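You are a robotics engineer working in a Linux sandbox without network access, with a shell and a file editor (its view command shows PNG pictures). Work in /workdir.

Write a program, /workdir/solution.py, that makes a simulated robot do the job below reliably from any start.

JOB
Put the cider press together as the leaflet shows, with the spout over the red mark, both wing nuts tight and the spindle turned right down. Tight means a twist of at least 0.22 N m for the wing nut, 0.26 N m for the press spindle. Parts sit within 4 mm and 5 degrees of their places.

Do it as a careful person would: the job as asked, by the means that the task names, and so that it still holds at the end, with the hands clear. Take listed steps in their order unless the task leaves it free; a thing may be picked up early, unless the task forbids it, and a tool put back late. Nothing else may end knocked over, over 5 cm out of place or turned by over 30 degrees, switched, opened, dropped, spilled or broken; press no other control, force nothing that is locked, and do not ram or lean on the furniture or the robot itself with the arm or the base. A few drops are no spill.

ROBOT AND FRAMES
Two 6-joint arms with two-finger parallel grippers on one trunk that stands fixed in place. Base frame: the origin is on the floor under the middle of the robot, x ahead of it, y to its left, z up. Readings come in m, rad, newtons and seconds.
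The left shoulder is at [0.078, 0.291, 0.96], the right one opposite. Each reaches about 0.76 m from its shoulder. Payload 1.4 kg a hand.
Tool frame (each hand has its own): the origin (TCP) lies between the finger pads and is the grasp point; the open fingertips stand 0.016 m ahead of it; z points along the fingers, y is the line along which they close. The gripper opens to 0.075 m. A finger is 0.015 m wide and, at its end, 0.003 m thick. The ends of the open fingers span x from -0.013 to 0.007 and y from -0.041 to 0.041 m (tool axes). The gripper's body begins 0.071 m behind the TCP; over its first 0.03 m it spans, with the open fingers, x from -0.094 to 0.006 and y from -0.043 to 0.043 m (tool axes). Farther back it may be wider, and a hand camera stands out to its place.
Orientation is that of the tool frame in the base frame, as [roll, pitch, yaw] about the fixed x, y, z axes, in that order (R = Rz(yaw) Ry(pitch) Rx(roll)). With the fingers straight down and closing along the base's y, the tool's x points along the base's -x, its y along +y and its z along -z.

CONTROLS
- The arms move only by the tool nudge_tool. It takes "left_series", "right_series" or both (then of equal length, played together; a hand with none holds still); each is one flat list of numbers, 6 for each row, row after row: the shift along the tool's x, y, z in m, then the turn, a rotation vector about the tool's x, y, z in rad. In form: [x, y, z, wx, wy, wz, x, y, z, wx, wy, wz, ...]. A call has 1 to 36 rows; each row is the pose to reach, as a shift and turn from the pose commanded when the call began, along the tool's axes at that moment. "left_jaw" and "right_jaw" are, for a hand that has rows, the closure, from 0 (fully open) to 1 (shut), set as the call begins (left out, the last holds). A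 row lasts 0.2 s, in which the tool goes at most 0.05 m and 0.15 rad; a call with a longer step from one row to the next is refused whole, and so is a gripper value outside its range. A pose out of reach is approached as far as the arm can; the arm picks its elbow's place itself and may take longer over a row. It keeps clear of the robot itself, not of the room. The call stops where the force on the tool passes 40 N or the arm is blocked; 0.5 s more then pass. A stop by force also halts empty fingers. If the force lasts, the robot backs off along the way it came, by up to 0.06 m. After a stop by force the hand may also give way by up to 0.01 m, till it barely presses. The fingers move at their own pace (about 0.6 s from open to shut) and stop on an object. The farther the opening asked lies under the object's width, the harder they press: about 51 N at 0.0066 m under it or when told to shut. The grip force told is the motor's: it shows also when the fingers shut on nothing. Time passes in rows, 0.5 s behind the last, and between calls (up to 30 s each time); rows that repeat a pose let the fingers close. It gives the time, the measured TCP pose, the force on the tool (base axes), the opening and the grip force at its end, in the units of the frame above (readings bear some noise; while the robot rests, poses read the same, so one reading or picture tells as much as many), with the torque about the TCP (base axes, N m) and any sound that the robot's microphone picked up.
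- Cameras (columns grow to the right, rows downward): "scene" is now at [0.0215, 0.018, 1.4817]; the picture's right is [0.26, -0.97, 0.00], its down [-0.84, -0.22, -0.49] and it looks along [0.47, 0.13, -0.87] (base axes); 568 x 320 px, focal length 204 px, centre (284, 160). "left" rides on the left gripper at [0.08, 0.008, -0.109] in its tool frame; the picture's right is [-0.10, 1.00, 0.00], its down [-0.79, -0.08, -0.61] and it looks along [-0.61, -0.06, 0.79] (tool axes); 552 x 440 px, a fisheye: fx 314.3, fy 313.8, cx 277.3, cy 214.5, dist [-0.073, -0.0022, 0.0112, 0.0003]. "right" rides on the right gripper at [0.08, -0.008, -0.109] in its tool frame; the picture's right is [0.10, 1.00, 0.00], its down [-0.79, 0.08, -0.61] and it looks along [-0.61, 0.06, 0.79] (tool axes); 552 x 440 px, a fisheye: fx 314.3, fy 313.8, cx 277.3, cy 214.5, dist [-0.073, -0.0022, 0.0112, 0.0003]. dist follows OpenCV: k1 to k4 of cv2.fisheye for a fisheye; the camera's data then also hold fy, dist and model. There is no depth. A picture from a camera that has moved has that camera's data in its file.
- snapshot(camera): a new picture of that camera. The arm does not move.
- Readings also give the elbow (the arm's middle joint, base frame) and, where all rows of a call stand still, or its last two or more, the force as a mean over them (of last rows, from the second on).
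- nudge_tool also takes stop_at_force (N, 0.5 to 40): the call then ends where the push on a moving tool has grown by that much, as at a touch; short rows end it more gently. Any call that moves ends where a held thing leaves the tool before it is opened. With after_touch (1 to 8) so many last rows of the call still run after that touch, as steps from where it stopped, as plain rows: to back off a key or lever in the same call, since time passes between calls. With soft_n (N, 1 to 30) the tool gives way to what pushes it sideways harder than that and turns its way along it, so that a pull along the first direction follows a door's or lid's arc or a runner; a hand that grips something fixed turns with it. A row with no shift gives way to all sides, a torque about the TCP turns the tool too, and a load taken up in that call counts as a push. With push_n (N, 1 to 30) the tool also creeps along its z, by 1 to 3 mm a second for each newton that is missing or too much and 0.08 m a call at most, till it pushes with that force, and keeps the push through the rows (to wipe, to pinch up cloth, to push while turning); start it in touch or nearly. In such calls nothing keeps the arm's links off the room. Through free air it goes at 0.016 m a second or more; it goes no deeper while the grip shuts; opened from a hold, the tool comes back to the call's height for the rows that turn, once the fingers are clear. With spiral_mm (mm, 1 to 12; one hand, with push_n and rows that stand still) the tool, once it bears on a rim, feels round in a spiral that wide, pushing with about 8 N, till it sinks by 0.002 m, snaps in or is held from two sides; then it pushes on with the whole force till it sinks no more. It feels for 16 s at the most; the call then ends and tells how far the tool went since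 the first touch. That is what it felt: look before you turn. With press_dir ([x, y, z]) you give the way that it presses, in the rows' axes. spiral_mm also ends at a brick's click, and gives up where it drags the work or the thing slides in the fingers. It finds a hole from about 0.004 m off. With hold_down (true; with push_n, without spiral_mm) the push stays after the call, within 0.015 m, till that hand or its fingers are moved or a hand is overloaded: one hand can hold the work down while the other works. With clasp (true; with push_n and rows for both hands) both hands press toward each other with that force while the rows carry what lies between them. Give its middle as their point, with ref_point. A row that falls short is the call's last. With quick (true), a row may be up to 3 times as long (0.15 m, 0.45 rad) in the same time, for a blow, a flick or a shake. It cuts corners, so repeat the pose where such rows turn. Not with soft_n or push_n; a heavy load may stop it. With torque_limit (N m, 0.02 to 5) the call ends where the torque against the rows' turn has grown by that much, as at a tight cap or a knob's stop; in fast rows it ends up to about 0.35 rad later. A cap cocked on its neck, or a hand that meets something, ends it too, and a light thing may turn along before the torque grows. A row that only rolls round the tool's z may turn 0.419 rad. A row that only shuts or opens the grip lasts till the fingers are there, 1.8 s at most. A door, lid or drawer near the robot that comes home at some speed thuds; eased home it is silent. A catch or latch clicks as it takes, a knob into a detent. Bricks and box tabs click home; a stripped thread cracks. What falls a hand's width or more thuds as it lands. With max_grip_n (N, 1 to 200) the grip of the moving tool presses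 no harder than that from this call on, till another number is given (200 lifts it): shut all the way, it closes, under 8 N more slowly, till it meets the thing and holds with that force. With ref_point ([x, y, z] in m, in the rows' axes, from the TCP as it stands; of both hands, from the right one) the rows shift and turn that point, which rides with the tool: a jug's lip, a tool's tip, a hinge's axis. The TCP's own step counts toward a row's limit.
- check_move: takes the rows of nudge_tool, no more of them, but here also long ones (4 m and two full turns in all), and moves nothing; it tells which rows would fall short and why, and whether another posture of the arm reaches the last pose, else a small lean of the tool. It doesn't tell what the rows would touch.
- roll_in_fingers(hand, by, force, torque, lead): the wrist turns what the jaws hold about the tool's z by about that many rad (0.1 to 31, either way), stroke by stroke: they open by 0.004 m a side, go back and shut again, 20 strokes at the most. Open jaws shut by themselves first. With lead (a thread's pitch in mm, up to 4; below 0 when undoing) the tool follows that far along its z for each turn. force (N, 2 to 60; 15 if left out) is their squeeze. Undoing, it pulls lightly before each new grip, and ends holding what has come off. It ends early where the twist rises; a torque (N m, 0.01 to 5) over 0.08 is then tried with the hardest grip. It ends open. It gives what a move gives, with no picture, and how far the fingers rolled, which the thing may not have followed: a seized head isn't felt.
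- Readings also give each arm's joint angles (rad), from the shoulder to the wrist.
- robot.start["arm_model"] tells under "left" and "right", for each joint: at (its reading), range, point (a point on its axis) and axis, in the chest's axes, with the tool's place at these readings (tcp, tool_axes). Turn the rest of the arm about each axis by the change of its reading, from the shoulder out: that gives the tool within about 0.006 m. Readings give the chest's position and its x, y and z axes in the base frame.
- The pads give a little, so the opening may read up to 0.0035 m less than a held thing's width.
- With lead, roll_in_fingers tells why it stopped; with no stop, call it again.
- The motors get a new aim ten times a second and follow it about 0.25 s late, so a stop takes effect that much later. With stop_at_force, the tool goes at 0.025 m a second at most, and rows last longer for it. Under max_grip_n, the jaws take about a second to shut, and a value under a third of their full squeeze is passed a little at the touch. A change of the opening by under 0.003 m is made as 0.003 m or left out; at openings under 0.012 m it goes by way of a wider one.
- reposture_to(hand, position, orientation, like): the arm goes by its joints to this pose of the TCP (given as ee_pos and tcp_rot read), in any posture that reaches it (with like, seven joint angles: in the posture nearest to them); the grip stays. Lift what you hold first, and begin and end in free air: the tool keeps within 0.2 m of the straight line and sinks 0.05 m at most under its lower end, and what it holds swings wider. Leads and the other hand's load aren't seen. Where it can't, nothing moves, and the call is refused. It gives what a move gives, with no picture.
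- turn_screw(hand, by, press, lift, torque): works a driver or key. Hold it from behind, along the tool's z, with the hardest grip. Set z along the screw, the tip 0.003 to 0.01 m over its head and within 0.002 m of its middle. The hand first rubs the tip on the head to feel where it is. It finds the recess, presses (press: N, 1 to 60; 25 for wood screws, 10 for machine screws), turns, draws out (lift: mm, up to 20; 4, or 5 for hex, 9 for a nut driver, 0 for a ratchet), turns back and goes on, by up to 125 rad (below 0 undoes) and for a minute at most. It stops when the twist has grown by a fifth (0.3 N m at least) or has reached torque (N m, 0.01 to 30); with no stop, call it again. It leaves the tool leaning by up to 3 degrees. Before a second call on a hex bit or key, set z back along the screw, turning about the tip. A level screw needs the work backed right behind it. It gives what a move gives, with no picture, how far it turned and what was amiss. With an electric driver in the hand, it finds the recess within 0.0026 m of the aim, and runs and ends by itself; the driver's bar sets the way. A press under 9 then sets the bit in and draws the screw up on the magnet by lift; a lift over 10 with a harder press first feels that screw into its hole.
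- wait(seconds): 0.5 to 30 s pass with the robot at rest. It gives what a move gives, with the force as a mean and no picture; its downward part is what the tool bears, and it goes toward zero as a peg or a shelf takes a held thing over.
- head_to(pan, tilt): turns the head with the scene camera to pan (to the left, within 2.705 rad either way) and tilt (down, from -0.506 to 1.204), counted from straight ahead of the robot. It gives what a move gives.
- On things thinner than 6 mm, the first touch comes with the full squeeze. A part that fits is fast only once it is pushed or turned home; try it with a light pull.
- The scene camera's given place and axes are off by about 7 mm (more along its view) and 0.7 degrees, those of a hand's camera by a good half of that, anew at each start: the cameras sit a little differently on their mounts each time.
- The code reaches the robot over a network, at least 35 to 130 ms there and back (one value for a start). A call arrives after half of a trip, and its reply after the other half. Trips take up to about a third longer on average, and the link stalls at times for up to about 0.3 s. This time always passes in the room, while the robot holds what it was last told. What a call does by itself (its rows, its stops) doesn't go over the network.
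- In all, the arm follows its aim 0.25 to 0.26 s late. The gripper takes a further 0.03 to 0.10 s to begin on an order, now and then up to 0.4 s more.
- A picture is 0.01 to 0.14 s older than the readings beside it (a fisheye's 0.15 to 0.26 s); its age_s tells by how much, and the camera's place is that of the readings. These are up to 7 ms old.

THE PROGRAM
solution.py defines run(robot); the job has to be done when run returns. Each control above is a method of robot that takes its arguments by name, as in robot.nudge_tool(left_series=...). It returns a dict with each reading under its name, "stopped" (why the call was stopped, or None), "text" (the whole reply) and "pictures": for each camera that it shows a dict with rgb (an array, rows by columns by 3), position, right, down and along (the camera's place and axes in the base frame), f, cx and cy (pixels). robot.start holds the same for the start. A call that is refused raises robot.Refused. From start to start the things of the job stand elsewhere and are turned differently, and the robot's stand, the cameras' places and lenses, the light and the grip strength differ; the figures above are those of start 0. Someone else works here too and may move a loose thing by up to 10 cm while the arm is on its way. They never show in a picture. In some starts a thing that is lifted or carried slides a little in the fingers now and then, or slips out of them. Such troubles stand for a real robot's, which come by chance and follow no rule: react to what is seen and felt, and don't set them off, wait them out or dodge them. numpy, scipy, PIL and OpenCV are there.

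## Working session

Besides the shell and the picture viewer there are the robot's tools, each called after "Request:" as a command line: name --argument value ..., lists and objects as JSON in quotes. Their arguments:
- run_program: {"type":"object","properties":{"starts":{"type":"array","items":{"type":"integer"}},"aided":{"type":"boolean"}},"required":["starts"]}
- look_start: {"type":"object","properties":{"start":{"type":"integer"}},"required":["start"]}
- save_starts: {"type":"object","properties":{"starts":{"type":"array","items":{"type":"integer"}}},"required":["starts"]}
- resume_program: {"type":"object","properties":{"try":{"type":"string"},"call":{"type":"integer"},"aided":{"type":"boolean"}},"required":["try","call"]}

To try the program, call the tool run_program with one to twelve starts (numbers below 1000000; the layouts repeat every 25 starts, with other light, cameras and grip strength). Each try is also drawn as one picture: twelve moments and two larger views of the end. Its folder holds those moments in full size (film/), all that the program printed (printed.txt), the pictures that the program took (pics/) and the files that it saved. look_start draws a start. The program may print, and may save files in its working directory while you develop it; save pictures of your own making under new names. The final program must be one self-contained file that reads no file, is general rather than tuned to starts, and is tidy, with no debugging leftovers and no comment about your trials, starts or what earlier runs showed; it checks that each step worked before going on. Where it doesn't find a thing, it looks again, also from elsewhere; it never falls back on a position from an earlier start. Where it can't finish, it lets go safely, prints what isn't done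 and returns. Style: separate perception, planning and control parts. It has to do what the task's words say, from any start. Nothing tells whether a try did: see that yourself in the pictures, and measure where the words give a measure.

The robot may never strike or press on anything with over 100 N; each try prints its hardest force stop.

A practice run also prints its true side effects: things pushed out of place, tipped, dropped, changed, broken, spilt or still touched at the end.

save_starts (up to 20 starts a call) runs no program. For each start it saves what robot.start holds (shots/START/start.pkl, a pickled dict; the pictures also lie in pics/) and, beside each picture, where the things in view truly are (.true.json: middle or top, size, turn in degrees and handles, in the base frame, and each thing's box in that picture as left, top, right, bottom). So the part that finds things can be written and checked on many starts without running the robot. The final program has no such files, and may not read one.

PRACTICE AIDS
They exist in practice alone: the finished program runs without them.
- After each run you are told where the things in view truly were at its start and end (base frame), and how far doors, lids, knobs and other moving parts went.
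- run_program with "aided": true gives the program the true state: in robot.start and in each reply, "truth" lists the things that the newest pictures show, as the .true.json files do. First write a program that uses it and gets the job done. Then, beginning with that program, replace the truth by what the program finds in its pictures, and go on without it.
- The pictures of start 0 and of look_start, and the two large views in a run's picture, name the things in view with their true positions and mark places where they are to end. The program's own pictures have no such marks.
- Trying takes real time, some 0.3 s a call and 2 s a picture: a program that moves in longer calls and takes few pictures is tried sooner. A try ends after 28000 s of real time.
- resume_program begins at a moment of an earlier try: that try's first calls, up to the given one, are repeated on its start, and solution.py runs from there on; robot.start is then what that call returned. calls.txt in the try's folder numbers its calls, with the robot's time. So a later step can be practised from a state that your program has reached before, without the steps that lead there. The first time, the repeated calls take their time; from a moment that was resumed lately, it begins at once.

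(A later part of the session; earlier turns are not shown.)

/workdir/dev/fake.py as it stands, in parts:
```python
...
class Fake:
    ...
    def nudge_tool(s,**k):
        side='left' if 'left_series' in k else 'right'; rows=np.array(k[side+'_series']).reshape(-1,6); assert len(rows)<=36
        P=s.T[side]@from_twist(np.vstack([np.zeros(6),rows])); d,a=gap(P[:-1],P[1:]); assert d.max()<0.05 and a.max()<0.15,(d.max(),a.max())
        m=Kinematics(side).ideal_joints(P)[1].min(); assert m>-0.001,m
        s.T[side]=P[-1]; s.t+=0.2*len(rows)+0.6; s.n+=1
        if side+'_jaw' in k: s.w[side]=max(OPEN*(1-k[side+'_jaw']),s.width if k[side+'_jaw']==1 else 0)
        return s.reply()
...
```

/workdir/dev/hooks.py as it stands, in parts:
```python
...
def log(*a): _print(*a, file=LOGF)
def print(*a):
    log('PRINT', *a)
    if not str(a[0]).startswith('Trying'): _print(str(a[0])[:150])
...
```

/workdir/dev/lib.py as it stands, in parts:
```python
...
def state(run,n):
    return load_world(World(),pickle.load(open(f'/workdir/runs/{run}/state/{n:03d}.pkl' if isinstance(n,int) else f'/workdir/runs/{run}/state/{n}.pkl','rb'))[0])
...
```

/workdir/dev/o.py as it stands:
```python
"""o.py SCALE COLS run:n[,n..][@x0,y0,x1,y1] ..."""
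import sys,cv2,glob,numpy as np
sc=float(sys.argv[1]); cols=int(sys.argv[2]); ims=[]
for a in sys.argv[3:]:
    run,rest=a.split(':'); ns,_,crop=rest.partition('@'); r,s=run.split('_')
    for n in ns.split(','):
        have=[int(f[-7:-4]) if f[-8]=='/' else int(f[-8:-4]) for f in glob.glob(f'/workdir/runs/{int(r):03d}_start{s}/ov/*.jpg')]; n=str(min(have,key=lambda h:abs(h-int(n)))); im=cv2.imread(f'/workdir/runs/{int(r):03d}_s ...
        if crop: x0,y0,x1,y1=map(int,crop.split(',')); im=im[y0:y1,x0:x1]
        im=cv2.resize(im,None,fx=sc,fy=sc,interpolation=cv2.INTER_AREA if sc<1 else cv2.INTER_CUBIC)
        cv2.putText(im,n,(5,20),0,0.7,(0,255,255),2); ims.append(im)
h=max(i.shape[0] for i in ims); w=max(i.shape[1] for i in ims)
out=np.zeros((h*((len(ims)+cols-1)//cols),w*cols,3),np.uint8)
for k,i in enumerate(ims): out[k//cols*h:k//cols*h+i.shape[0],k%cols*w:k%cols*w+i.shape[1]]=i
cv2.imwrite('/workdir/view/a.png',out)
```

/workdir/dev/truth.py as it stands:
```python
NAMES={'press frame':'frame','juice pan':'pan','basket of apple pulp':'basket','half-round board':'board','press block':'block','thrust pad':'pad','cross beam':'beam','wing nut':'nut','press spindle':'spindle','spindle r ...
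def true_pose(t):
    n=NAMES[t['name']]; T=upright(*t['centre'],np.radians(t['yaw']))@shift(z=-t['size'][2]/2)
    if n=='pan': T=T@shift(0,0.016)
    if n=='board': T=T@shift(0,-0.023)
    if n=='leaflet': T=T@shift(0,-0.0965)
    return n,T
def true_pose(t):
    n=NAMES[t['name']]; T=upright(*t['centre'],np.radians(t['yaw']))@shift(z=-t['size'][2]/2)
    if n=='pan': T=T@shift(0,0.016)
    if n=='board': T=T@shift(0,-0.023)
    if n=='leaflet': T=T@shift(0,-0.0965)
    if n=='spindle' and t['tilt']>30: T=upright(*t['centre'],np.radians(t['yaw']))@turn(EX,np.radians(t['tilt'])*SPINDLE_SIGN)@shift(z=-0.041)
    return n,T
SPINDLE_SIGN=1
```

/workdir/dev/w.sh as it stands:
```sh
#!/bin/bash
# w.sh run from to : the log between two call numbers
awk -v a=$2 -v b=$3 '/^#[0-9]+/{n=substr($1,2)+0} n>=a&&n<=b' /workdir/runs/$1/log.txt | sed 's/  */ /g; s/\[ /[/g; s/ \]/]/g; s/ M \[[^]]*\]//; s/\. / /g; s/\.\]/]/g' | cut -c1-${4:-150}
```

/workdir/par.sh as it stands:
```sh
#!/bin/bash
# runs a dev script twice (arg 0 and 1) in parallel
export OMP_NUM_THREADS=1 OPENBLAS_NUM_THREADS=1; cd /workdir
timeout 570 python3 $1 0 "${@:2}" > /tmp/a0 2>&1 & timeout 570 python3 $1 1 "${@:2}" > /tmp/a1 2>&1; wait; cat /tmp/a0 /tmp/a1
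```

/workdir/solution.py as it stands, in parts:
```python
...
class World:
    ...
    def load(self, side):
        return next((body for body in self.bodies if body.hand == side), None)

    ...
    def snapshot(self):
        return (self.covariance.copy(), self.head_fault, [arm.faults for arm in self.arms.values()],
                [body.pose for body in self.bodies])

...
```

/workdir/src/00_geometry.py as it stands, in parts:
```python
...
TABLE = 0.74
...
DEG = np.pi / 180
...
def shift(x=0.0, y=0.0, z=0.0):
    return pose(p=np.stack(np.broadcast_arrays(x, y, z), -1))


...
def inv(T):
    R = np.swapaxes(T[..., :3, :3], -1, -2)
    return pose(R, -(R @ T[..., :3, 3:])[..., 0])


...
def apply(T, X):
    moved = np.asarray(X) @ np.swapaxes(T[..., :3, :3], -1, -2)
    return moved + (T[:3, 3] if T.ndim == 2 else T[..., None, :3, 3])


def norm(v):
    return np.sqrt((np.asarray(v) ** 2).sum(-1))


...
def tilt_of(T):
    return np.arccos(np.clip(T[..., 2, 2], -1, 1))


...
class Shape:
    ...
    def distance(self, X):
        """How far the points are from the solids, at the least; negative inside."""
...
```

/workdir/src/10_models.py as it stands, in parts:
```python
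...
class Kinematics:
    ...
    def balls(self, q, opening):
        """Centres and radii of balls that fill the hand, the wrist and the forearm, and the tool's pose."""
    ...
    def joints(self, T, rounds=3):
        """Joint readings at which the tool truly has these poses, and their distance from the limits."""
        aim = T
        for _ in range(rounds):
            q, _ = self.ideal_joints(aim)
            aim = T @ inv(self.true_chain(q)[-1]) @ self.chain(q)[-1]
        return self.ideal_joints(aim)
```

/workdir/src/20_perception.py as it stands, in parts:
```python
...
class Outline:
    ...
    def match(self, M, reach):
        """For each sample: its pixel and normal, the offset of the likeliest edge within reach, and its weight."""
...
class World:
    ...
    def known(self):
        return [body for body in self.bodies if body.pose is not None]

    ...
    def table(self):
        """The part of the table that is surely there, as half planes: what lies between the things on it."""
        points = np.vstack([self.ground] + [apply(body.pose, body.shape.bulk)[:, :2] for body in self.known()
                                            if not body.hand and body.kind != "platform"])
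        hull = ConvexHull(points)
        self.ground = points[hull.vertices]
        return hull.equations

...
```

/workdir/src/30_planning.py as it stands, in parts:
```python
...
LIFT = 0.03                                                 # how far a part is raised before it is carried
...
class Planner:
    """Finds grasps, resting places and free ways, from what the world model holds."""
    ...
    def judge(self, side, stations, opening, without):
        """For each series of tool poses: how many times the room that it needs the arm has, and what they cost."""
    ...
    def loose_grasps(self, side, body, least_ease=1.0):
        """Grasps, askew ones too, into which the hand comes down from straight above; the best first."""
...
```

```bash
cd /workdir && cat > dev/t5.py <<'EOF'
exec(open('/workdir/dev/lib.py').read())
run,ns=[('022_start102',['survey33','fit3']),('022_start111',['survey27','fit3'])][int(sys.argv[1])]
for n in ns:
  for drop in ([],['rest'],['leaflet'],['frame','pan','basket']):
    W=state(run,n); W.table(); P=Planner(W); b=W['spindle']
    for k in drop: W[k].pose=shift(5)@W[k].pose
    for side in ['left','right']:
        g=P.loose_grasps(side,b,-5)
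        if not len(g.cost): continue
        st=shift(z=np.array([0, 0.012, LIFT])) @ (b.pose @ g.pose)[:, None]
        ease,cost=P.judge(side, st, g.opening, []); i=ease.argmax(); arm=W.arms[side]
        q,m=arm.joints(st[i]); c,r,t=arm.balls(q,g.opening[i]); need=0.0007 + 0.05 * np.maximum(norm(c - t[..., None, :3, 3]) - 0.02, 0)
        lim={o.kind:((o.shape.distance(apply(inv(o.pose),c).reshape(-1,3)).reshape(3,-1)-r)/need).min() for o in W.known()}; lim['table']=((c[...,2]-TABLE-r)/need).min(); lim['joint']=m.min()/0.06
        print(run[-3:],n,drop,side[0],f'ease {ease[i]:.2f} w{g.width[i]*1e3:.0f} c{g.cost[i]:.1f} lean {180-tilt_of(st[i,0])/DEG:.0f}',{k:round(float(v),1) for k,v in lim.items() if v<2.5},q[0].round(2),flush=True)
EOF
./par.sh dev/t5.py
```

```text
102 survey33 [] l ease 0.95 w14 c6.1 lean 37 {'frame': 1.0, 'rest': 1.4, 'table': 1.7, 'joint': 1.0} [ 0.32  1.39  0.54  0.54  1.43 -0.32]
102 survey33 ['rest'] l ease 2.40 w9 c3.0 lean 39 {} [ 0.43  1.4   0.64  0.4   1.42 -1.88]
102 survey33 ['rest'] r ease -1.84 w9 c3.2 lean 58 {'frame': -1.6, 'beam': -1.6, 'spindle': 2.0, 'table': -1.0, 'joint': 0.3} [ 0.52  1.58  0.41  0.17  1.65 -0.73]
102 survey33 ['leaflet'] l ease 0.95 w14 c6.1 lean 37 {'frame': 1.0, 'rest': 1.4, 'table': 1.7, 'joint': 1.0} [ 0.32  1.39  0.54  0.54  1.43 -0.32]
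102 survey33 ['frame', 'pan', 'basket'] l ease 2.38 w14 c5.9 lean 42 {} [ 0.27  1.34  0.67  0.43  1.25 -0.4 ]
102 fit3 [] l ease 0.83 w14 c6.1 lean 38 {'frame': 1.2, 'pan': 0.9, 'rest': 1.3, 'table': 1.4, 'joint': 1.1} [ 0.31  1.39  0.55  0.53  1.4  -0.37]
102 fit3 ['rest'] l ease 2.06 w9 c3.0 lean 44 {'frame': 2.1, 'spindle': 2.5} [0.39 1.39 0.64 0.31 1.74 1.23]
102 fit3 ['rest'] r ease -1.80 w9 c3.0 lean 60 {'frame': -1.1, 'beam': -1.6, 'table': -1.7, 'joint': 0.4} [ 0.51  1.57  0.43  0.15  1.69 -0.38]
102 fit3 ['leaflet'] l ease 0.83 w14 c6.1 lean 38 {'frame': 1.2, 'pan': 0.9, 'rest': 1.3, 'table': 1.4, 'joint': 1.1} [ 0.31  1.39  0.55  0.53  1.4  -0.37]
102 fit3 ['frame', 'pan', 'basket'] l ease 2.17 w14 c5.9 lean 41 {'joint': 2.4} [ 0.28  1.36  0.61  0.47  1.26 -0.41]
111 survey27 [] l ease 1.69 w9 c3.3 lean 44 {'frame': 1.8} [0.38 1.36 0.67 0.48 2.11 1.88]
111 survey27 ['rest'] l ease 2.05 w9 c2.8 lean 42 {'frame': 2.1} [ 0.41  1.35  0.76  0.27  1.8  -1.25]
111 survey27 ['rest'] r ease -4.36 w14 c1.6 lean 64 {'frame': -4.3, 'table': -4.4} [ 0.58  1.48  0.68 -0.15  1.7   0.49]
111 survey27 ['leaflet'] l ease 1.69 w9 c3.3 lean 44 {'frame': 1.8} [0.38 1.36 0.67 0.48 2.11 1.88]
111 survey27 ['frame', 'pan', 'basket'] l ease 4.08 w9 c2.7 lean 38 {} [0.27 1.25 0.93 0.24 1.71 1.81]
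111 fit3 [] l ease -0.58 w9 c3.5 lean 50 {'frame': 0.6, 'table': 0.5} [ 0.19  1.34  0.76  0.21  1.07 -0.69]
111 fit3 ['rest'] l ease 1.62 w9 c2.9 lean 46 {'frame': 1.7} [ 0.37  1.35  0.72  0.2   1.39 -1.11]
111 fit3 ['rest'] r ease -4.38 w14 c1.4 lean 65 {'frame': -4.4, 'pan': -3.1, 'basket': -2.6, 'table': -4.4} [ 0.57  1.53  0.62 -0.14  1.77  0.61]
111 fit3 ['leaflet'] l ease -0.58 w9 c3.5 lean 50 {'frame': 0.6, 'table': 0.5} [ 0.19  1.34  0.76  0.21  1.07 -0.69]
111 fit3 ['frame', 'pan', 'basket'] l ease -0.58 w9 c3.5 lean 50 {'table': 0.5} [ 0.19  1.34  0.76  0.21  1.07 -0.69]
```

```bash
cd /workdir && dev/w.sh 022_start115 294 312 130 | cut -c1-140; echo ...; dev/w.sh 022_start115 440 500 | grep -v "^#\|see#" | cut -c1-100| tail -22; echo ...;  dev/w.sh 022_start115 700 732 130 | cut -c1-140
```

```text
#295 633s r n3 [-0.1 0.5 -3.4] [0.3 0.3 0.4] F [6 6 0] w 39.1 
#296 634s r n2 [0.2 -0.5 -1.1] [0.1 0.1 -0.1] F [6 6 2] w 39.1 
 see#297 fra0.59 lea0.54 pan0.74 bas0.53 bea0.78 res0.88 boa0.69 boa0.62 blo0.77 pad0.60 nut*0.62(0.7mm,0.2) 1.2s
#298 636s r n2 [-0.1 0.3 -0.8] [0.1 0.2 -0.3] F [0 0 -2] w 39.1 
 see#299 fra0.62 lea0.56 pan0.81 bas0.56 bea0.78 res0.88 boa0.74 boa0.60 blo0.75 pad0.63 nut*0.63(0.4mm,0.1) 1.0s
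> line_up [101.4 -0.1 211.1] yaw -135 tilt 0.1 
#300 639s r n4 [4.2 0.3 4.7] [0.1 0.1 -0.3] F [5 6 6] w 39.1 
#301 641s r n8 [-1.9 4.7 -2.3] [18.3 -0.5 23.9] {'torque_limit': 0.17} F [-6 -7 -4] w 39.1 
> twist 30 of 30 limit 0.17 firm False 
#302 642s r n2 [-2.1 0.1 -2.1] [-0.1 0 -0] F [-5 -7 -3] w 39.1 
#303 644s r n1 [0 0 0] [0 0 0] {'jaw': 0.25} F [0 0 -1] w 56.1 ['heard: thud, thud, thud, thud']
#304 646s r n6 [-4 -0.4 -41] [0 -0.1 0.1] F [6 7 3] w 56.1 ['heard: thud, thud, thud, thud']
 see#305 fra0.68 lea0.67 pan0.66 bas0.61 bea0.84 res0.78 boa0.66 boa0.72 blo0.79 pad0.69 nut0.16 1.5s
!! let_go: the nut isn't where it should be
PRINT Trying again: the nut isn't where it should be.
#306 655s r n18 [51.6 -73.3 25] [-23.8 20.6 -98.9] {'jaw': 0.0} F [4 5 3] w 75.0 
 see#307 fra0.65 lea0.49 pan0.69 bas0.55 res0.88 boa0.62 spi0.39 0.3s
> search #307 right FLPBBRBBBSP.N [44 -7 107] (3s)
#308 666s r n30 [-18.5 -38.3 -2.2] [35.4 24.2 -168.1] {'jaw': 0.0} F [5 4 1] w 75.0 
 see#309 fra0.54 lea0.53 pan0.45 bas0.54 bea0.83 res0.76 boa0.71 boa0.81 spi0.35 0.4s
> search #309 right FLPBBRBBBSP.N [39 4 108] (3s)
#310 673s r n15 [-13 -78.8 -4.4] [34.9 -12.8 -75.3] {'jaw': 0.0} F [3 3 2] w 75.0 
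 see#311 fra0.64 lea0.94 pan0.63 bas0.56 bea0.80 res0.79 boa0.70 boa0.60 blo0.81 pad0.70 nut0.55 0.3s
> search #311 right FLPBBRBBBSP.N [30 0 103] (3s)
#312 681s r n14 [-173.9 69.5 17.3] [-58.8 1.4 31.7] {'jaw': 0.0} F [0 -1 2] w 75.0 
 see#313 fra0.65 lea0.00 pan0.65 bas0.54 res0.92 spi0.40 0.3s
> search #313 right FLPBBRBBBSP.N [46 2 100] (3s)
...
> search #460 left FLPBBRBBBSP.N [17 10 98] (3s)
> search #462 left FLPBBRBBBSP.N [44 53 102] (2s)
> search #464 left FLPBBRBBBSP.N [28 44 105] (2s)
!! survey: not found: nut
PRINT Trying again: not found: nut.
> search #466 left FLPBBRBBBSP.N [40 2 107] (2s)
> search #468 left FLPBBRBBBSP.N [52 5 103] (2s)
> search #470 left FLPBBRBBBSP.N [16 19 104] (2s)
> search #472 left FLPBBRBBBSP.N [60 33 106] (2s)
> search #474 left FLPBBRBBBSPnN [30 -3 101] (2s)
> search #477 right FLPBBRBBBSPnN [21 -36 100] (2s)
> search #479 right FLPBBRBBBSP.N [29 -41 106] (3s)
> search #481 right FLPBBRBBBSP.N [45 -16 109] (3s)
> search #483 right FLPBBRBBBSP.N [37 -32 107] (2s)
> search #485 right FLPBBRBBBSP.N [25 5 105] (3s)
> search #487 right FLPBBRBBBSP.N [38 -9 102] (2s)
> search #490 left FLPBBRBBBSP.N [33 33 105] (3s)
> search #492 left FLPBBRBBBSP.N [46 27 112] (2s)
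> search #494 left FLPBBRBBBSP.N [25 26 106] (2s)
> search #497 right FLPBBRBBBSP.N [19 -9 103] (2s)
> search #499 right FLPBBRBBBSP.N [53 -8 113] (2s)
> search #501 right FLPBBRBBBSP.N [43 -20 98] (2s)
...
#700 1809s r n1 [0 0 0] [0 0 0] {'jaw': 0.55} F [1 3 2] w 33.8 
#701 1810s r n4 [-18.1 0.4 -7.7] [-0.1 0.5 0.1] F [-3 -7 -2] w 33.8 
> stroke r w40 lean 65 run 70 
#702 1815s r n14 [-6.6 -5.2 6.6] [-63 -0.7 -30.5] {'jaw': 0.25} F [4 4 1] w 55.8 
 see#703 fra0.76(1.4mm,0.2) lea0.36 bas0.66(1.5mm,0.2) bea0.71(1.6mm,0.2) boa0.72(1.5mm,0.2) boa0.62(1.5mm,0.2) blo0.82(1.5mm,0.3)
> see_screw [102 -0.3 200.9] yaw 61 tilt 0.4 TRUE [102 0 200] yaw -121 tilt 0 
#704 1817s r n5 [15.8 -0.2 8.5] [-3.2 -0.5 -1.7] F [-1 0 2] w 55.8 
#705 1818s r n2 [1.4 1.3 1.3] [-0.3 0.2 0.1] F [-4 -3 0] w 55.8 
#706 1820s r n1 [0 0 0] [0 0 0] {'jaw': 1.0} F [-1 0 0] w 38.7 
#707 1823s r n12 [-1.8 9.5 -1.5] [61.4 0.6 29.1] {'torque_limit': 0.17} F [-4 -7 -1] w 38.7 
> twist 67 of 68 limit 0.17 firm False 
#708 1824s r n1 [0 0 0] [0 0 0] {'jaw': 0.25} F [-1 -1 0] w 55.8 
#709 1826s r n4 [-18.7 0.8 -8] [-0.8 0.1 -0.4] F [1 1 -3] w 55.8 
> stroke r w18 lean 65 run 110 
#710 1831s r n18 [5.6 -4.2 14.6] [-90 -0.5 -43.6] {'jaw': 0.55} F [-7 -4 -2] w 33.8 
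 see#711 fra0.71 bas0.68 bea0.55 boa0.59 boa0.62 blo0.76 pad0.59 nut0.58 0.3s
> see_screw [101.4 -0.4 200.9] yaw -9 tilt 0.4 TRUE [102 0 200] yaw 171 tilt 0 
#712 1833s r n5 [19.8 2.4 10.9] [2.6 0.1 1.4] F [-4 -3 -2] w 33.8 
#713 1834s r n2 [-1 -0.9 -1.1] [0.5 -0.2 0.2] F [6 3 1] w 33.8 
#714 1835s r n2 [-0.9 -0.8 -0.3] [0.1 -0.2 -0.2] F [-1 0 -3] w 33.8 
#715 1836s r n1 [0 0 0] [0 0 0] {'jaw': 1.0} F [-2 -1 0] w 16.4 
#716 1841s r n18 [-7.3 13.2 4.7] [97.6 1.2 46.4] {'torque_limit': 0.17} F [3 7 2] w 16.4 stopped in row 15 (right hand): the torqu
> twist 92 of 108 limit 0.17 firm True 
#717 1842s r n1 [0 0 0] [0 0 0] {'jaw': 0.55} F [0 0 0] w 34.4 
#718 1844s r n4 [-18.1 -0.3 -7.7] [0.1 0 -0] F [-1 -1 -2] w 34.4 
> stroke r w40 lean 40 run 50 
#719 1848s r n15 [-11.4 -3.5 5.9] [-64.3 20.1 -50.9] {'jaw': 0.25} F [7 6 3] w 56.4 
 see#720 fra0.75(1.2mm,0.1) lea0.19 pan0.70(1.2mm,0.3) bas0.58(1.2mm,0.1) bea0.76(1.0mm,0.1) res0.96 boa0.66(1.1mm,0.1) blo0.77(1.
> see_screw [101.8 -0.3 200.4] yaw -103 tilt 0.3 TRUE [102 0 200] yaw 77 tilt 0 
#721 1850s r n5 [13.2 -1.9 13.8] [1.8 -0.2 1.8] F [7 6 2] w 56.4 
#722 1852s r n1 [0 0 0] [0 0 0] {'jaw': 1.0} F [-3 -2 0] w 39.1 
#723 1854s r n29 [-1.5 5.6 -1.6] [30.6 0.4 37.8] {'torque_limit': 0.4} F [-5 -4 0] w 39.1 stopped in row 4 (right hand): the torqu
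> twist 3 of 48 limit 0.4 firm True 
#724 1855s r n1 [0 0 0] [0 0 0] {'jaw': 0.25} F [-4 -4 -2] w 56.1 
#725 1856s r n4 [-13.5 -0.9 -16.1] [0 -0.1 0] F [-8 -6 -2] w 56.1 
> screw_down True 
== saved fit11 call 725
> keep_at nut done at 1856s real 3396 cpu 564 
> transfer nut r w40 lean 0 final False (3s)
#726 1862s r n13 [365 -28.7 -58.8] [2 41.6 6.8] {'jaw': 0.25} F [5 1 -2] w 56.1 
 see#727 nut0.06 0.4s
PRINT Trying again: the nut isn't where it should be.
#728 1866s r n10 [-71.9 3 -149.7] [29.7 7.2 -39.3] {'jaw': 0.0} F [4 3 0] w 75.0 
 see#729 fra0.65 lea0.82 0.1s
> search #729 right FLPBBRBBBSPN [40 -21 106] (2s)
#730 1872s r n17 [105.3 62.1 44.8] [-34.9 5.7 90.5] {'jaw': 0.0} F [-2 0 0] w 75.0 
 see#731 fra0.64 pan0.57 bas0.51 res0.92 boa0.77 spi0.61 0.1s
> search #731 right FLPBBRBBBSPN [35 -31 103] 
#732 1876s r n7 [69.2 161 -31.9] [-5.3 0.4 21.5] {'jaw': 0.0} F [4 2 1] w 75.0 
 see#733 fra0.52 pan0.64 bas0.59 bea0.81 res0.80 boa0.66 boa0.57 blo0.72 spi0.33 pad0.62 nut0.65 0.2s
> search #733 right FLPBBRBBBSPN [24 -15 106] 
```

```bash
cd /workdir && cat > dev/t6.py <<'EOF'
import re,glob,sys
kind=sys.argv[1]
for f in sorted(glob.glob('/workdir/runs/%s_start*/log.txt'%sys.argv[2])):
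    L=open(f).read().split('\n'); cur=None; g=''
    for i,l in enumerate(L):
        if l.startswith('> transfer'): cur=l.split()[2]; g=' '.join(l.split()[3:7])
        if l.startswith('> line_up') and cur==kind:
            nxt=L[i+1:i+12]
            if any(x.startswith('> enters') for x in nxt[:4]): continue
            out=[]
            for x in nxt:
                m=re.match(r'#(\d+) \d+s . n\d+ (\[.*?\]) (\[.*?\])(.*) F (\[.*?\]) M (\[.*?\]) w (\S+)(.*)',x)
                if m and not out: out.append('#'+m[1])
                if m and 'heard' in m[8]: out.append('SOUND')
                if x.startswith('> twist'): out.append('tw'+x.split()[2]+('F' if 'True' in x else ''))
                if m and 'n2 ' in x and not m[4].strip(): out.append('rel'+m[2])
                if x.startswith(('> let_go','!!')): out.append(x[13:]); break
            print(f.split('/')[3][2:].replace('_start',' '),g,re.sub(r'\s+',' ',l[10:]+' '.join(out)).replace('. ',' ').replace('[ ','[').replace(' ]',']'))
EOF
python3 dev/t6.py nut '02[12]' | cut -c1-175
```

```text
1 100 r w40 lean 15 [102.3 -0.2 209.9] yaw -180 tilt 0.2 #244 tw79 [101.5 -0.4 206.4] yaw 102 tilt 0.2 TRUE [102 0 207] yaw -78 tilt 0 
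1 100 r w40 lean 30 [-102.1 -1.1 207.8] yaw 165 tilt 0.8 #415 tw49 [-103.2 -0.7 207] yaw 115 tilt 0.2 TRUE [-102 1 207] yaw 115 tilt 0 
1 101 r w40 lean 37 [102.4 -0.7 210.4] yaw -105 tilt 1.1 #324 tw60 [102.6 -1 207.1] yaw -165 tilt 0.3 TRUE [102 -1 207] yaw 15 tilt 0 
1 101 l w40 lean 15 [-101.9 -0.1 210.8] yaw 165 tilt 0.3 #476 tw90 [-101.8 -0.8 207.3] yaw 74 tilt 0.2 TRUE [-102 1 207] yaw -106 tilt 0 
1 104 l w40 lean 15 [101.3 -0.6 212.3] yaw 150 tilt 0.3 #236 tw89 [102.4 -0.4 206.7] yaw 61 tilt 0.1 TRUE [102 0 207] yaw 61 tilt 0 
1 104 l w40 lean 38 [-101.4 0.2 210.9] yaw 15 tilt 0.4 #361 tw89 [-100.1 0.7 206.9] yaw -74 tilt 0.1 TRUE [-102 0 207] yaw -73 tilt 0 
1 106 r w40 lean 30 [-102.1 0.7 211.1] yaw -90 tilt 0.2 #379 tw69 [-101.8 -1.3 206.5] yaw -160 tilt 0.1 TRUE [-102 -1 207] yaw 21 tilt 0 
1 106 l w40 lean 15 [102.3 0.4 210.7] yaw 166 tilt 7.7 #589 tw89 [101.6 0.3 206.5] yaw 75 tilt 0.1 TRUE [102 0 207] yaw 76 tilt 0 
1 107 r w40 lean 37 [102.1 -0.1 209.8] yaw 105 tilt 0.1 #274 [102.6 0.1 207.2] yaw 105 tilt 0.2 TRUE [102 -1 207] yaw -75 tilt 0 
1 107 l w40 lean 22 [-102.1 -0.4 210.6] yaw 0 tilt 0.2 #516 tw90 [-101.5 -0.3 207] yaw -89 tilt 0.2 TRUE [-102 0 207] yaw -89 tilt 0 
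1 108 r w40 lean 22 [102.3 -0.4 212.9] yaw 75 tilt 0.4 #279 tw39 [102.2 -0.3 207.3] yaw 36 tilt 0.2 TRUE [102 0 207] yaw 36 tilt 0 
1 108 l w40 lean 45 [-102.1 -0.5 210.7] yaw -30 tilt 0.3 #477 tw39 [-100.8 0.2 207.7] yaw -70 tilt 0.2 TRUE [-102 -1 207] yaw -69 tilt 0 
1 112 r w40 lean 30 [102.5 -0.1 208.1] yaw -105 tilt 0.5 #235 tw69 [102.2 1.3 207.2] yaw -175 tilt 0.1 TRUE [102 0 207] yaw 5 tilt 0 
1 112 l w40 lean 15 [-103.5 -0.1 210.4] yaw 165 tilt 0.2 #466 tw70 [-107.1 -0.6 205.8] yaw 94 tilt 0.3 TRUE [-102 -1 200] yaw 92 tilt 0 
1 114 l w40 lean 15 [-102.2 0.6 211.3] yaw 30 tilt 0.2 #321 tw99 [-103.5 0.1 206.6] yaw -69 tilt 0.2 TRUE [-102 -1 207] yaw -69 tilt 0 
1 114 l w40 lean 23 [101 0.4 211.7] yaw -120 tilt 0.2 #439 tw79 [101.9 -0.3 207.2] yaw 161 tilt 0.1 TRUE [102 1 207] yaw -19 tilt 0 
1 116 r w40 lean 38 [102.8 -0.8 208.2] yaw -150 tilt 0.1 #283 tw19 [102 0.4 207.2] yaw -169 tilt 0.1 TRUE [102 1 207] yaw -169 tilt 0 
1 116 l w40 lean 15 [-102.7 -0.9 209.5] yaw 120 tilt 0.2 #539 tw19 [-102.6 0 206.7] yaw 101 tilt 0.2 TRUE [-102 0 207] yaw 101 tilt 0 
1 120 l w40 lean 15 [101.5 -0.5 210.6] yaw -15 tilt 0.2 #240 tw110 [102.2 -0.2 206.9] yaw -125 tilt 0.1 TRUE [102 0 207] yaw -125 tilt 0 
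1 120 l w40 lean 15 [-102.9 0.1 211.5] yaw -105 tilt 0.4 #366 [-102.1 0.3 207.1] yaw -105 tilt 0.1 TRUE [-102 0 207] yaw 75 tilt 0 
2 102 l w40 lean 15 [-102.1 -0 211] yaw -180 tilt 0.3 #355 tw79 rel[-1 0.1 -2.1] [-102.4 -0.2 207.2] yaw 101 tilt 0.1 TRUE [-102 1 207] yaw -80 tilt 0 
2 102 r w40 lean 30 [101.5 -0.9 211.3] yaw 60 tilt 0.4 #541 tw59 rel[-1.5 -1 -1.6] [102.3 -0.5 208.2] yaw -1 tilt 0.3 TRUE [102 1 207] yaw 179 tilt 0 
2 103 l w40 lean 15 [-102.4 0.9 212.2] yaw 150 tilt 0.3 #319 tw69 rel[-1.3 -0.1 -1.8] [-102.3 0.2 207.4] yaw 80 tilt 0.2 TRUE [-102 0 207] yaw -101 tilt 0 
2 103 l w40 lean 30 [102.7 0.4 210.7] yaw 15 tilt 0.3 #475 tw89 rel[-0.7 0.3 -1.7] [102.5 0.1 207.7] yaw -74 tilt 0.2 TRUE [101 -1 207] yaw 105 tilt 0 
2 105 r w40 lean 23 [-105.7 1.4 209] yaw -30 tilt 0.2 #312 tw50 rel[-4.3 1.3 -1.5] [-103.1 -0.1 208.3] yaw -81 tilt 0.6 TRUE [-102 1 207] yaw -81 tilt 0 
2 105 l w40 lean 15 [-103.8 0.7 210.2] yaw -75 tilt 0.4 #334 tw160 rel[-0.6 -0 -1.7] [-102.9 -0.5 206.3] yaw 125 tilt 0.3 TRUE [-102 1 207] yaw 125 tilt 0 
2 105 l w40 lean 45 [99.8 -0.9 211.5] yaw 45 tilt 0.6 #443 tw49 rel[-2 2.5 -1.6] [102.1 -0.6 207.6] yaw -5 tilt 0.5 TRUE [102 0 207] yaw 177 tilt 0 
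2 105 l w18 lean 22 [99.9 -0.2 209.7] yaw -0 tilt 0.5 #464 tw69 rel[-0.9 1 -2.2] [101.8 -0.1 208.1] yaw -70 tilt 0.5 TRUE [102 0 207] yaw 110 tilt 0 
2 109 l w40 lean 8 [-102.6 -0.4 211.9] yaw 165 tilt 0.1 #316 tw100 rel[0.2 0.2 -2.1] [-102.3 -0.2 207.1] yaw 64 tilt 0.1 TRUE [-102 0 207] yaw -115 tilt 0 
2 109 r w40 lean 30 [102 -0.3 208] yaw 60 tilt 1.8 #435 rel[-0.8 0.3 -2.2] [101.9 -0.1 207.5] yaw 60 tilt 0.1 TRUE [101 -1 207] yaw -120 tilt 0 
2 111 r w40 lean 30 [102.4 -0.2 212.2] yaw -135 tilt 0.4 #317 tw50 rel[-1.6 -0.2 -1.4] [102.1 0.2 207.4] yaw 176 tilt 0.1 TRUE [102 0 207] yaw 176 tilt 0 
2 111 l w40 lean 15 [-102.6 -0.8 210.4] yaw -180 tilt 0.1 #555 tw80 rel[-1.3 0.1 -2] [-102.3 -0.2 207.7] yaw 101 tilt 0.1 TRUE [-102 0 207] yaw 101 tilt 0 
2 113 r w40 lean 15 [-102.5 0.2 211.3] yaw 164 tilt 0.1 #302 tw79 rel[-1.9 0.3 -1.8] [-102.4 -0.1 207.5] yaw 86 tilt 0.3 TRUE [-102 1 207] yaw -94 tilt 0 
2 113 r w40 lean 30 [100.3 0.4 212.5] yaw -60 tilt 0.2 #518 rel[0.1 -0.1 -3.6] [100.3 0.9 207.5] yaw -60 tilt 0.4 TRUE [99 1 208] yaw -61 tilt 0 
2 115 r w40 lean 38 [101.4 -0.1 211.1] yaw -135 tilt 0.1 #300 tw30 rel[-2.1 0.1 -2.1] SOUND SOUND e nut isn't where it should be
2 115 r w40 lean 38 [101.7 0.2 211.9] yaw -120 tilt 0.3 #523 tw49 rel[-1.4 0.6 -2] [102 0 208.] yaw -169 tilt 0.2 TRUE [102 0 207] yaw 11 tilt 0 
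2 117 r w40 lean 30 [101.5 -0.4 212.9] yaw 60 tilt 1.0 #278 tw49 rel[-1.4 -0.5 -1.9] [102.3 -0.7 207.8] yaw 9 tilt 0.3 TRUE [102 0 207] yaw -170 tilt 0 
2 117 l w40 lean 30 [-102.6 -0.8 211.2] yaw 165 tilt 0.6 #520 tw70 rel[-0.5 0.3 -2.5] [-101.9 -0.4 207.8] yaw 95 tilt 0.2 TRUE [-102 0 207] yaw -85 tilt 0 
2 119 r w40 lean 37 [-102.2 -0.1 210] yaw 180 tilt 0.4 #300 tw70 rel[-0.6 -0.6 -2.1] [-102.4 0.1 207.9] yaw 108 tilt 0.3 TRUE [-102 -1 207] yaw -72 tilt 0 
2 119 l w40 lean 22 [102.6 0.4 212.3] yaw -105 tilt 0.2 #442 tw60 rel[0.3 1 -2.8] [102.3 0.3 207.9] yaw -163 tilt 0.1 TRUE [101 0 207] yaw 16 tilt 0 
2 123 r w40 lean 30 [101.9 0.1 209.9] yaw 30 tilt 0.3 #340 tw20 rel[-0.9 0.2 -1.9] [102.1 -0.1 208] yaw 10 tilt 0.1 TRUE [102 0 207] yaw 11 tilt 0 
2 123 l w40 lean 15 [-102.4 -0.4 210.9] yaw -15 tilt 0.2 #578 tw49 rel[-0.7 -0.4 -2.2] [-102.5 -0.6 207.1] yaw -64 tilt 0.2 TRUE [-102 -1 207] yaw -64 tilt 0 
```

```bash
cd /workdir && dev/w.sh 022_start118 128 150 150 | cut -c1-150; python3 dev/o.py 0.55 3 22_118:137,141,145,147 22_115:299,305
```

```text
#129 337s l n3 [0.6 -0.4 2.4] [0.1 -0.1 0.1] F [1 0 -2] w 9.0 
#130 338s l n2 [-0.3 0.5 -1.5] [-0.1 0.1 -0.1] F [-2 2 -6] w 9.0 
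#131 339s l n1 [0 0 0] [0 0 0] {'jaw': 0.69} F [0 0 -2] w 23.0 
#132 341s l n6 [-3.7 2.9 -41.6] [-0.7 -1 0.5] F [0 -1 -2] w 23.0 
 see#133 fra0.63 lea0.93 pan0.64 bas0.57 bea0.78 res0.89 boa0.78 boa0.73 pad0.80 nut0.51 nut0.45 1.6s
> let_go basket [-0.4 0.1 30] yaw -144 tilt 0.1 TRUE [-1 0 30] yaw 24 tilt 0 
== saved fit3 call 133
> keep_at basket done at 341s real 1000 cpu 175 
> transfer board l w12 lean 23 final True 
#134 346s l n7 [11.6 -126.9 95.4] [12.7 1.8 24.8] {'jaw': 0.63} F [-1 3 2] w 28.0 
 see#135 fra0.56 pan0.55 bas0.49 bea0.76 boa0.70 boa0.74 blo0.78 pad0.72 nut0.52 1.0s
#136 349s l n4 [-1.4 -2.3 22.8] [0.7 -0 -0.2] F [-3 4 1] w 28.0 
#137 350s l n5 [-0.2 -0.9 19.4] [0.1 0.1 -0.2] F [-2 4 2] w 28.0 
 see#138 fra0.55 pan0.36 bea0.74 boa0.60 boa0.63 blo0.75 pad0.62 nut0.50 1.0s
#139 353s l n2 [-0.4 -1 1.7] [0.1 0.1 -0.3] F [-3 5 3] w 28.0 
#140 354s l n1 [0 0 0] [0 0 0] {'jaw': 1.0} F [-3 4 2] w 11.2 
#141 356s l n6 [-10.9 -1.7 -27.9] [0.2 0 0.1] F [0 0 -3] w 11.2 
 see#142 fra0.56 pan0.57 bas0.58 bea0.76 boa*0.67(1.0mm,0.5) boa0.75 blo0.81 pad0.67 nut0.48 0.8s
#143 361s l n16 [79.8 156.5 -154] [-2.6 -1.7 -6.9] F [1 -1 -1] w 0.0 stopped in row 5 (left hand): the held thing left the tool; 
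PRINT Trying again: the board slipped out of the fingers.
#144 362s l n1 [0 0 0] [0 0 0] {'jaw': 0.63} F [-2 2 -2] w 28.0 
#145 364s l n6 [0.9 -1.8 -39.8] [-0 -0 -0] F [-1 0 -2] w 28.0 
#146 367s l n9 [-68.3 6.1 2.1] [-2.8 10.3 39.9] {'jaw': 0.0} F [1 -3 1] w 75.0 
 see#147 fra0.60 pan0.37 bea0.94 boa0.81 blo0.90 pad0.81 nut0.49 nut0.52 0.2s
> search #147 left FLPBBR.BBSPNN [41 -3 104] (2s)
#148 376s l n31 [-19.1 -27.2 3.8] [-5.4 -14.5 166.7] {'jaw': 0.0} F [5 -4 0] w 75.0 
 see#149 fra0.60 lea0.93 pan0.45 bas0.46 bea0.90 boa0.65 blo0.85 pad0.75 nut0.67 nut0.44 0.4s
> search #149 left FLPBBR.BBSPNN [28 -15 107] (2s)
#150 380s l n6 [-89.5 67.1 3.6] [-5.1 -20.7 11.1] {'jaw': 0.0} F [4 -4 0] w 75.0 
 see#151 fra0.57 lea0.86 pan0.57 bas0.49 bea0.84 res0.91 blo0.85 pad0.82 nut0.50 0.3s
> search #151 left FLPBBR.BBSPNN [24 -8 102] (2s)
```

View /workdir/view/a.png

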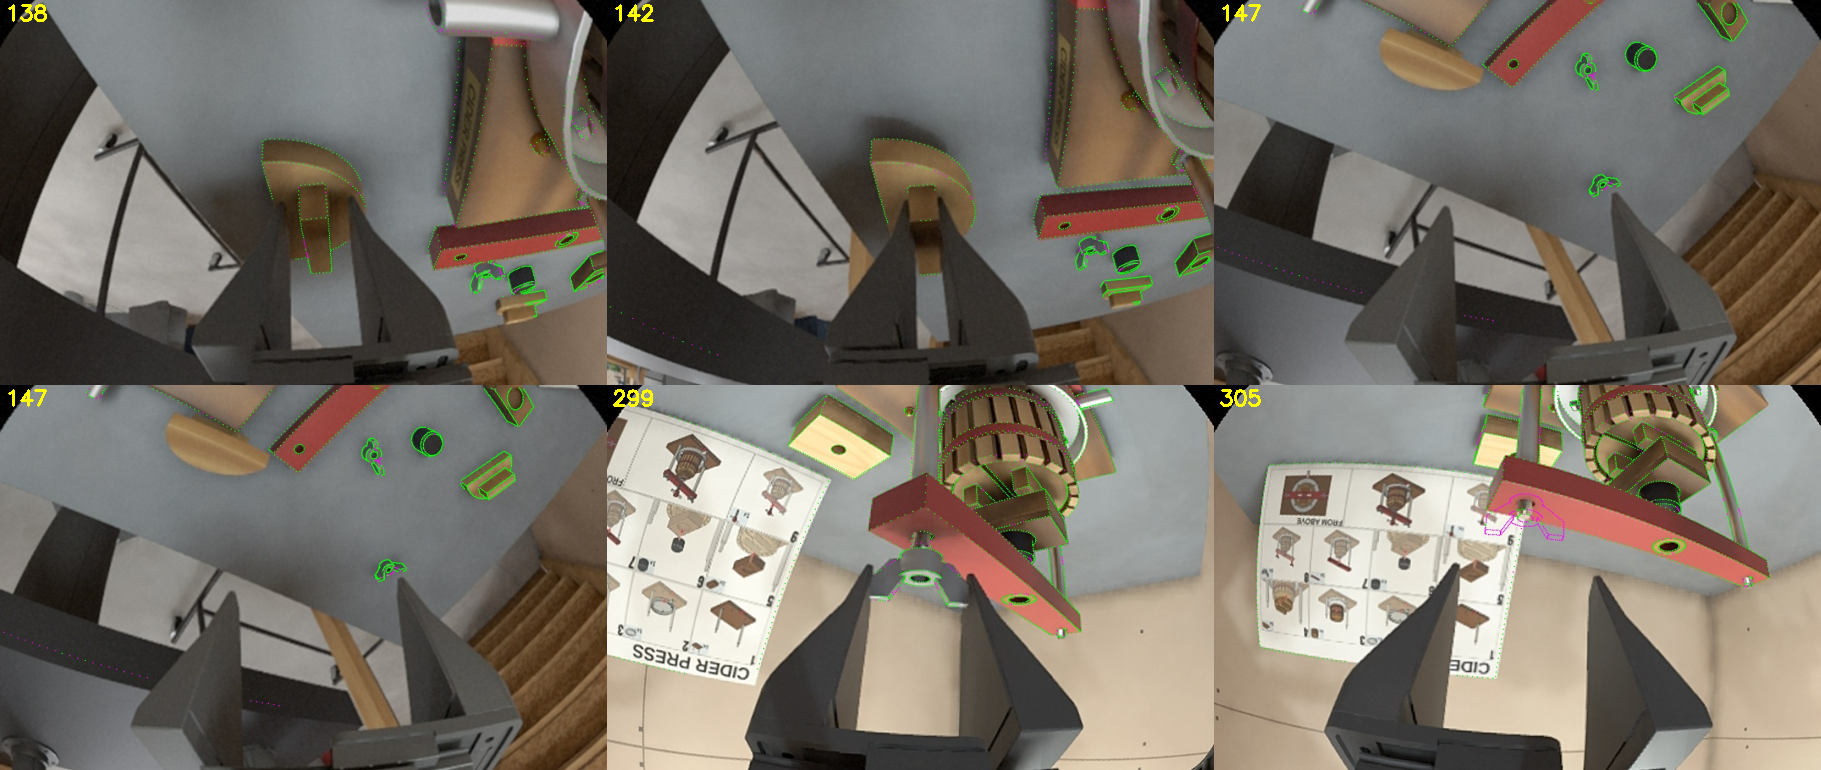

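```bash
cd /workdir && for f in runs/02[12]_start*/log.txt; do grep -B12 "slipped out" $f | grep -v "see#\|!!" | sed 's/  */ /g; s/ M \[[^]]*\]//; s/ F \[[^]]*\]//' | awk -v f=${f:5:12} '/jaw.: 1.0/{buf=""} {buf=buf "\n" substr($0,1,135)} /PRINT/{print f buf}' | grep -v "jaw"; done; sed -n 1,150p src/10_models.py
```

```text
021_start101
#169 399s l n6 [ 0.1 2.1 -28.9] [-0.2 -0.1 0.3] w 0.0 stopped in row 6 (left hand): the held thing left the tool; 
PRINT Trying again: the block slipped out of the fingers.
021_start106
#133 357s r n6 [ -1.2 -1.5 -29.4] [ 0.1 0.1 -0. ] w 0.0 stopped in row 5 (right hand): the held thing left the tool; 
PRINT Trying again: the block slipped out of the fingers.
021_start107
#74 227s l n6 [ -3.6 -0.4 -29.5] [ 0.2 0.1 -0.1] w 8.1 
#76 236s l n18 [300. 7.4 -64.4] [ -0.9 -0.7 -16.6] w 0.0 stopped in row 7 (left hand): the held thing left the tool; 
PRINT Trying again: the basket slipped out of the fingers.
021_start107
#226 539s l n6 [ 0.8 0.3 -29.1] [ 0. -0. -0.2] w 31.8 
#228 543s l n18 [ 280.6 107.9 -191. ] [ 0.5 0.1 -9.6] w 0.0 stopped in row 5 (left hand): the held thing left the tool; 
PRINT Trying again: the beam slipped out of the fingers.
021_start108
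#54 219s l n6 [ -3.7 -1.9 -29.8] [ 0.2 0.1 -0.3] w 0.0 stopped in row 6 (left hand): the held thing left the tool; 
PRINT Trying again: the pan slipped out of the fingers.
021_start116
#188 455s r n6 [-15.3 -0.4 -25.3] [-0.2 0.1 0.1] w 32.0 
#190 460s r n14 [ 19.1 203.9 -20.7] [10.4 -1.3 18.6] w 0.0 stopped in row 5 (right hand): the held thing left the tool; 
PRINT Trying again: the beam slipped out of the fingers.
022_start115
#214 482s l n6 [-19. -2.4 -22.7] [ 0.1 -0. -0. ] w 0.0 stopped in row 6 (left hand): the held thing left the tool; 
PRINT Trying again: the pad slipped out of the fingers.
022_start118
#141 356s l n6 [-10.9 -1.7 -27.9] [0.2 0. 0.1] w 11.2 
#143 361s l n16 [ 79.8 156.5 -154. ] [-2.6 -1.7 -6.9] w 0.0 stopped in row 5 (left hand): the held thing left the tool; 
PRINT Trying again: the board slipped out of the fingers.


# ======================================================================== models
# Each part has its origin in the middle of its underside, with z up.

BASE_TOP, ROD_X, SHOULDER, ROD_TOP = 0.026, 0.102, 0.182, 0.208
PAN_FLOOR, PAN_RIM, PAN_TOP = 0.004, 0.0763, 0.024
BASKET_RIM, PULP, BASKET_TOP = 0.051, 0.072, 0.090
RIB_Y, BOARD_TOP = 0.020, 0.032
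RECESS, BLOCK_TOP, PAD_TOP, BEAM_TOP = 0.016, 0.022, 0.022, 0.018
HUB_FOOT, BAR_Z, SPINDLE_TOP = 0.058, 0.071, 0.082


def frame_shape():
    """The rods stand on the x axis; the red mark is at the -y edge."""
    S = Shape(0.004)
    S.box(0.25, 0.1756, 0, BASE_TOP - 0.0008)
    S.spacing = 0.002
    for s in (-1, 1):
        at = shift(s * ROD_X)
        S.prism([(0.0122 * np.cos(a), 0.0122 * np.sin(a)) for a in np.arange(6) * np.pi / 3], BASE_TOP, 0.030, at)
        S.cylinder(0.0068, 0.030, SHOULDER, at, ends=(False, True))
        S.cylinder(0.004, SHOULDER, ROD_TOP - 0.0014, at, ends=(False, True))
        for t in (-1, 1):
            S.cylinder(0.0042, BASE_TOP, BASE_TOP + 0.0045, shift(s * 0.0592, t * 0.0592), ends=(False, True))
        S.line((s * 0.016, -0.0878, BASE_TOP), (s * 0.016, -0.0726, BASE_TOP), EZ)
    S.line((-0.016, -0.0726, BASE_TOP), (0.016, -0.0726, BASE_TOP), EZ)
    return S


def pan_shape():
    """The spout points along -y."""
    S = Shape(0.005)
    S.cylinder(0.0778, 0, PAN_TOP, bore=0.0747)
    S.cylinder(0.0747, 0, PAN_FLOOR, ends=(False, False), outline=False)
    S.circle(0.0747, PAN_FLOOR, 0, -1)
    S.spacing = 0.0015
    for a in np.pi / 4 + np.arange(4) * np.pi / 2:
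        S.box(0.0072, 0.008, PAN_FLOOR, 0.0112, turn(EZ, a) @ shift(0.0614))
    S.cylinder(0.0063, 0.078, 0.110, shift(z=0.0085) @ turn(EX, np.pi / 2), ends=(False, True))
    return S


def basket_shape():
    S = Shape(0.004)
    S.cylinder(0.0545, 0, BASKET_TOP - 0.0004, bore=0.0473)
    S.cylinder(0.0473, 0, PULP, ends=(False, False), outline=False)
    S.circle(0.0473, PULP - 0.002, 0, -1)
    for z0, z1 in ((0.0127, 0.0217), (0.059, 0.068)):
        S.cylinder(0.0561, z0, z1, bore=0.0545)
    return S


def board_shape():
    """The origin is the middle of the whole round; the board lies on the +y side of it."""
    S = Shape(0.002)
    radius, gap, top = 0.0452, 0.0012, 0.0137
    a0 = np.arcsin(gap / radius)
    x = radius * np.cos(a0)
    S.prism([(radius * np.cos(a), radius * np.sin(a)) for a in np.linspace(a0, np.pi - a0, 13)], 0, top, edges=False)
    for z, s in ((0, -1), (top, 1)):
        S.circle(radius, z, s, 1, span=(a0, np.pi - a0))
        S.line((-x, gap, z), (x, gap, z), s * EZ, -EY)
        S.line((s * x, gap, 0), (s * x, gap, top), s * EX, -EY)
    S.box(0.0557, 0.0116, top, BOARD_TOP - 0.0003, shift(0, RIB_Y))
    return S


def block_shape():
    S = Shape(0.002)
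    S.box(0.0438, 0.0718, 0, BLOCK_TOP - 0.0003)
    S.circle(0.0163, BLOCK_TOP - 0.0003)
    return S


def pad_shape():
    S = Shape(0.0015)
    S.cylinder(0.0148, 0.0022, 0.0197)
    S.circle(0.0129, PAD_TOP)
    return S


def beam_shape():
    S = Shape(0.004)
    S.box(0.24, 0.0317, 0, BEAM_TOP - 0.0003)
    S.spacing = 0.0015
    for x, radius in ((-ROD_X, 0.0045), (ROD_X, 0.0045), (0, 0.0117), (0, 0.0072)):
        S.circle(radius, BEAM_TOP - 0.0003, at=shift(x))
    return S


def nut_shape():
    """The wings lie along x."""
    S = Shape(0.001)
    S.cylinder(0.0089, 0, 0.0098)
    S.circle(0.0041, 0.0098)
    wing = [(0.0062, 0.002), (0.0089, 0.002), (0.0199, 0.0112), (0.0199, 0.0198), (0.012, 0.0198), (0.0062, 0.0098)]
    for s in (-1, 1):
        S.prism([(s * x, z) for x, z in wing], -0.0025, 0.0025, turn(EX, np.pi / 2))
    return S


def spindle_shape():
    """The origin is the tip; the bar lies along x."""
    S = Shape(0.0015)
    S.cylinder(0.0067, 0.001, HUB_FOOT, ends=(True, False))
    S.spacing = 0.001
    S.cylinder(0.0128, HUB_FOOT, SPINDLE_TOP - 0.0018)
    S.circle(0.0108, SPINDLE_TOP)
    S.spacing = 0.0015
    for s in (-1, 1):
        S.cylinder(0.0045, 0.013, 0.038, shift(z=BAR_Z) @ turn(EY, s * np.pi / 2), ends=(False, True))
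    return S


def rest_shape():
    S = Shape(0.003)
    S.box(0.09, 0.06, 0, 0.0338)
    S.circle(0.0074, 0.0338)
    return S


def leaflet_shape():
    """The origin is the middle of the sheet's foot; the sheet leans back along +y."""
    S = Shape(0.008)
    corners = np.array([(-0.21, 0, 0.002), (0.21, 0, 0.002), (0.21, 0.154, 0.265), (-0.21, 0.154, 0.265)])
    for a, b in zip(corners, np.roll(corners, 1, 0)):
        S.line(a, b, unit(np.array([0, -0.265, 0.154])))
    S.hull(np.vstack([corners, [(-0.21, 0.193, 0), (0.21, 0.193, 0)]]), edges=False)
    return S


def platform_shape():
    """The plate that carries the robot's arms, with their feet and the mast, in the base frame."""
    S = Shape(0.008)
    front, side, top = 0.166, 0.445, 0.845
    S.box(0.4, 2 * side, TABLE, top, shift(front - 0.2), edges=False)
    S.cylinder(0.05, top, 1.35, shift(-0.03), ends=(False, False), outline=False)
    S.line((front, -side, top), (front, side, top), EZ)
    S.spacing = 0.002
    for s in (-1, 1):
        S.line((0.11, s * side, top), (front, s * side, top), EZ)
        S.cylinder(0.065, top, 1.05, shift(0.06, s * 0.3), ends=(False, False), outline=False)
    return S


SHAPES = {kind: make().finish() for kind, make in dict(
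    frame=frame_shape, pan=pan_shape, basket=basket_shape, board=board_shape, block=block_shape, pad=pad_shape,
    beam=beam_shape, nut=nut_shape, spindle=spindle_shape, rest=rest_shape, leaflet=leaflet_shape,
    platform=platform_shape).items()}
```

```bash
cd /workdir
sed -n 298,305p runs/022_start115/calls.txt; cat > dev/ex12.py <<'EOF'
import numpy as np
def run(robot):
    def show(tag, r):
        s = robot.snapshot(camera='right')
        t = [(u['centre'], u.get('tilt'), u.get('yaw', u.get('turn'))) for u in s['truth'] if u['name'] == 'wing nut' and u['centre'][2] > 0.8]
        print(tag, np.round(r['right_ee_pos'], 4), np.round(r['right_force']), round(r['right_gripper_width'] * 1e3, 1), r.get('sound') or '', t)
    def go(tag, rows, **k): show(tag, robot.nudge_tool(right_series=np.ravel(rows).tolist(), **k))
    show('start', robot.start)
    go('relax', [[-0.0021, 0.0001, -0.0021, -0.0017, 0, 0]] * 2)
    go('open', [[0] * 6], right_jaw=0.25)
    go('wait', [[0] * 6] * 3)
EOF
cp dev/ex12.py solution.py; python3 - <<'EOF'
import pickle,glob,json
print([t for t in json.load(open(glob.glob('/workdir/shots/0/pics/*scene*.true.json')[0]))['things'] if 'nut' in t['name']][:1])
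EOF
```

```text
298 636.3 s nudge_tool
299 636.4 s snapshot
300 639.1 s nudge_tool
301 641.3 s nudge_tool
302 642.4 s nudge_tool
303 643.8 s nudge_tool
304 645.7 s nudge_tool
305 645.8 s snapshot
[{'name': 'wing nut', 'centre': [0.341, -0.313, 0.75], 'size': [0.04, 0.018, 0.02], 'yaw': -33.0, 'tilt': 0, 'foot_top_z': [0.74, 0.76], 'box': [387, 202, 395, 211]}]
```

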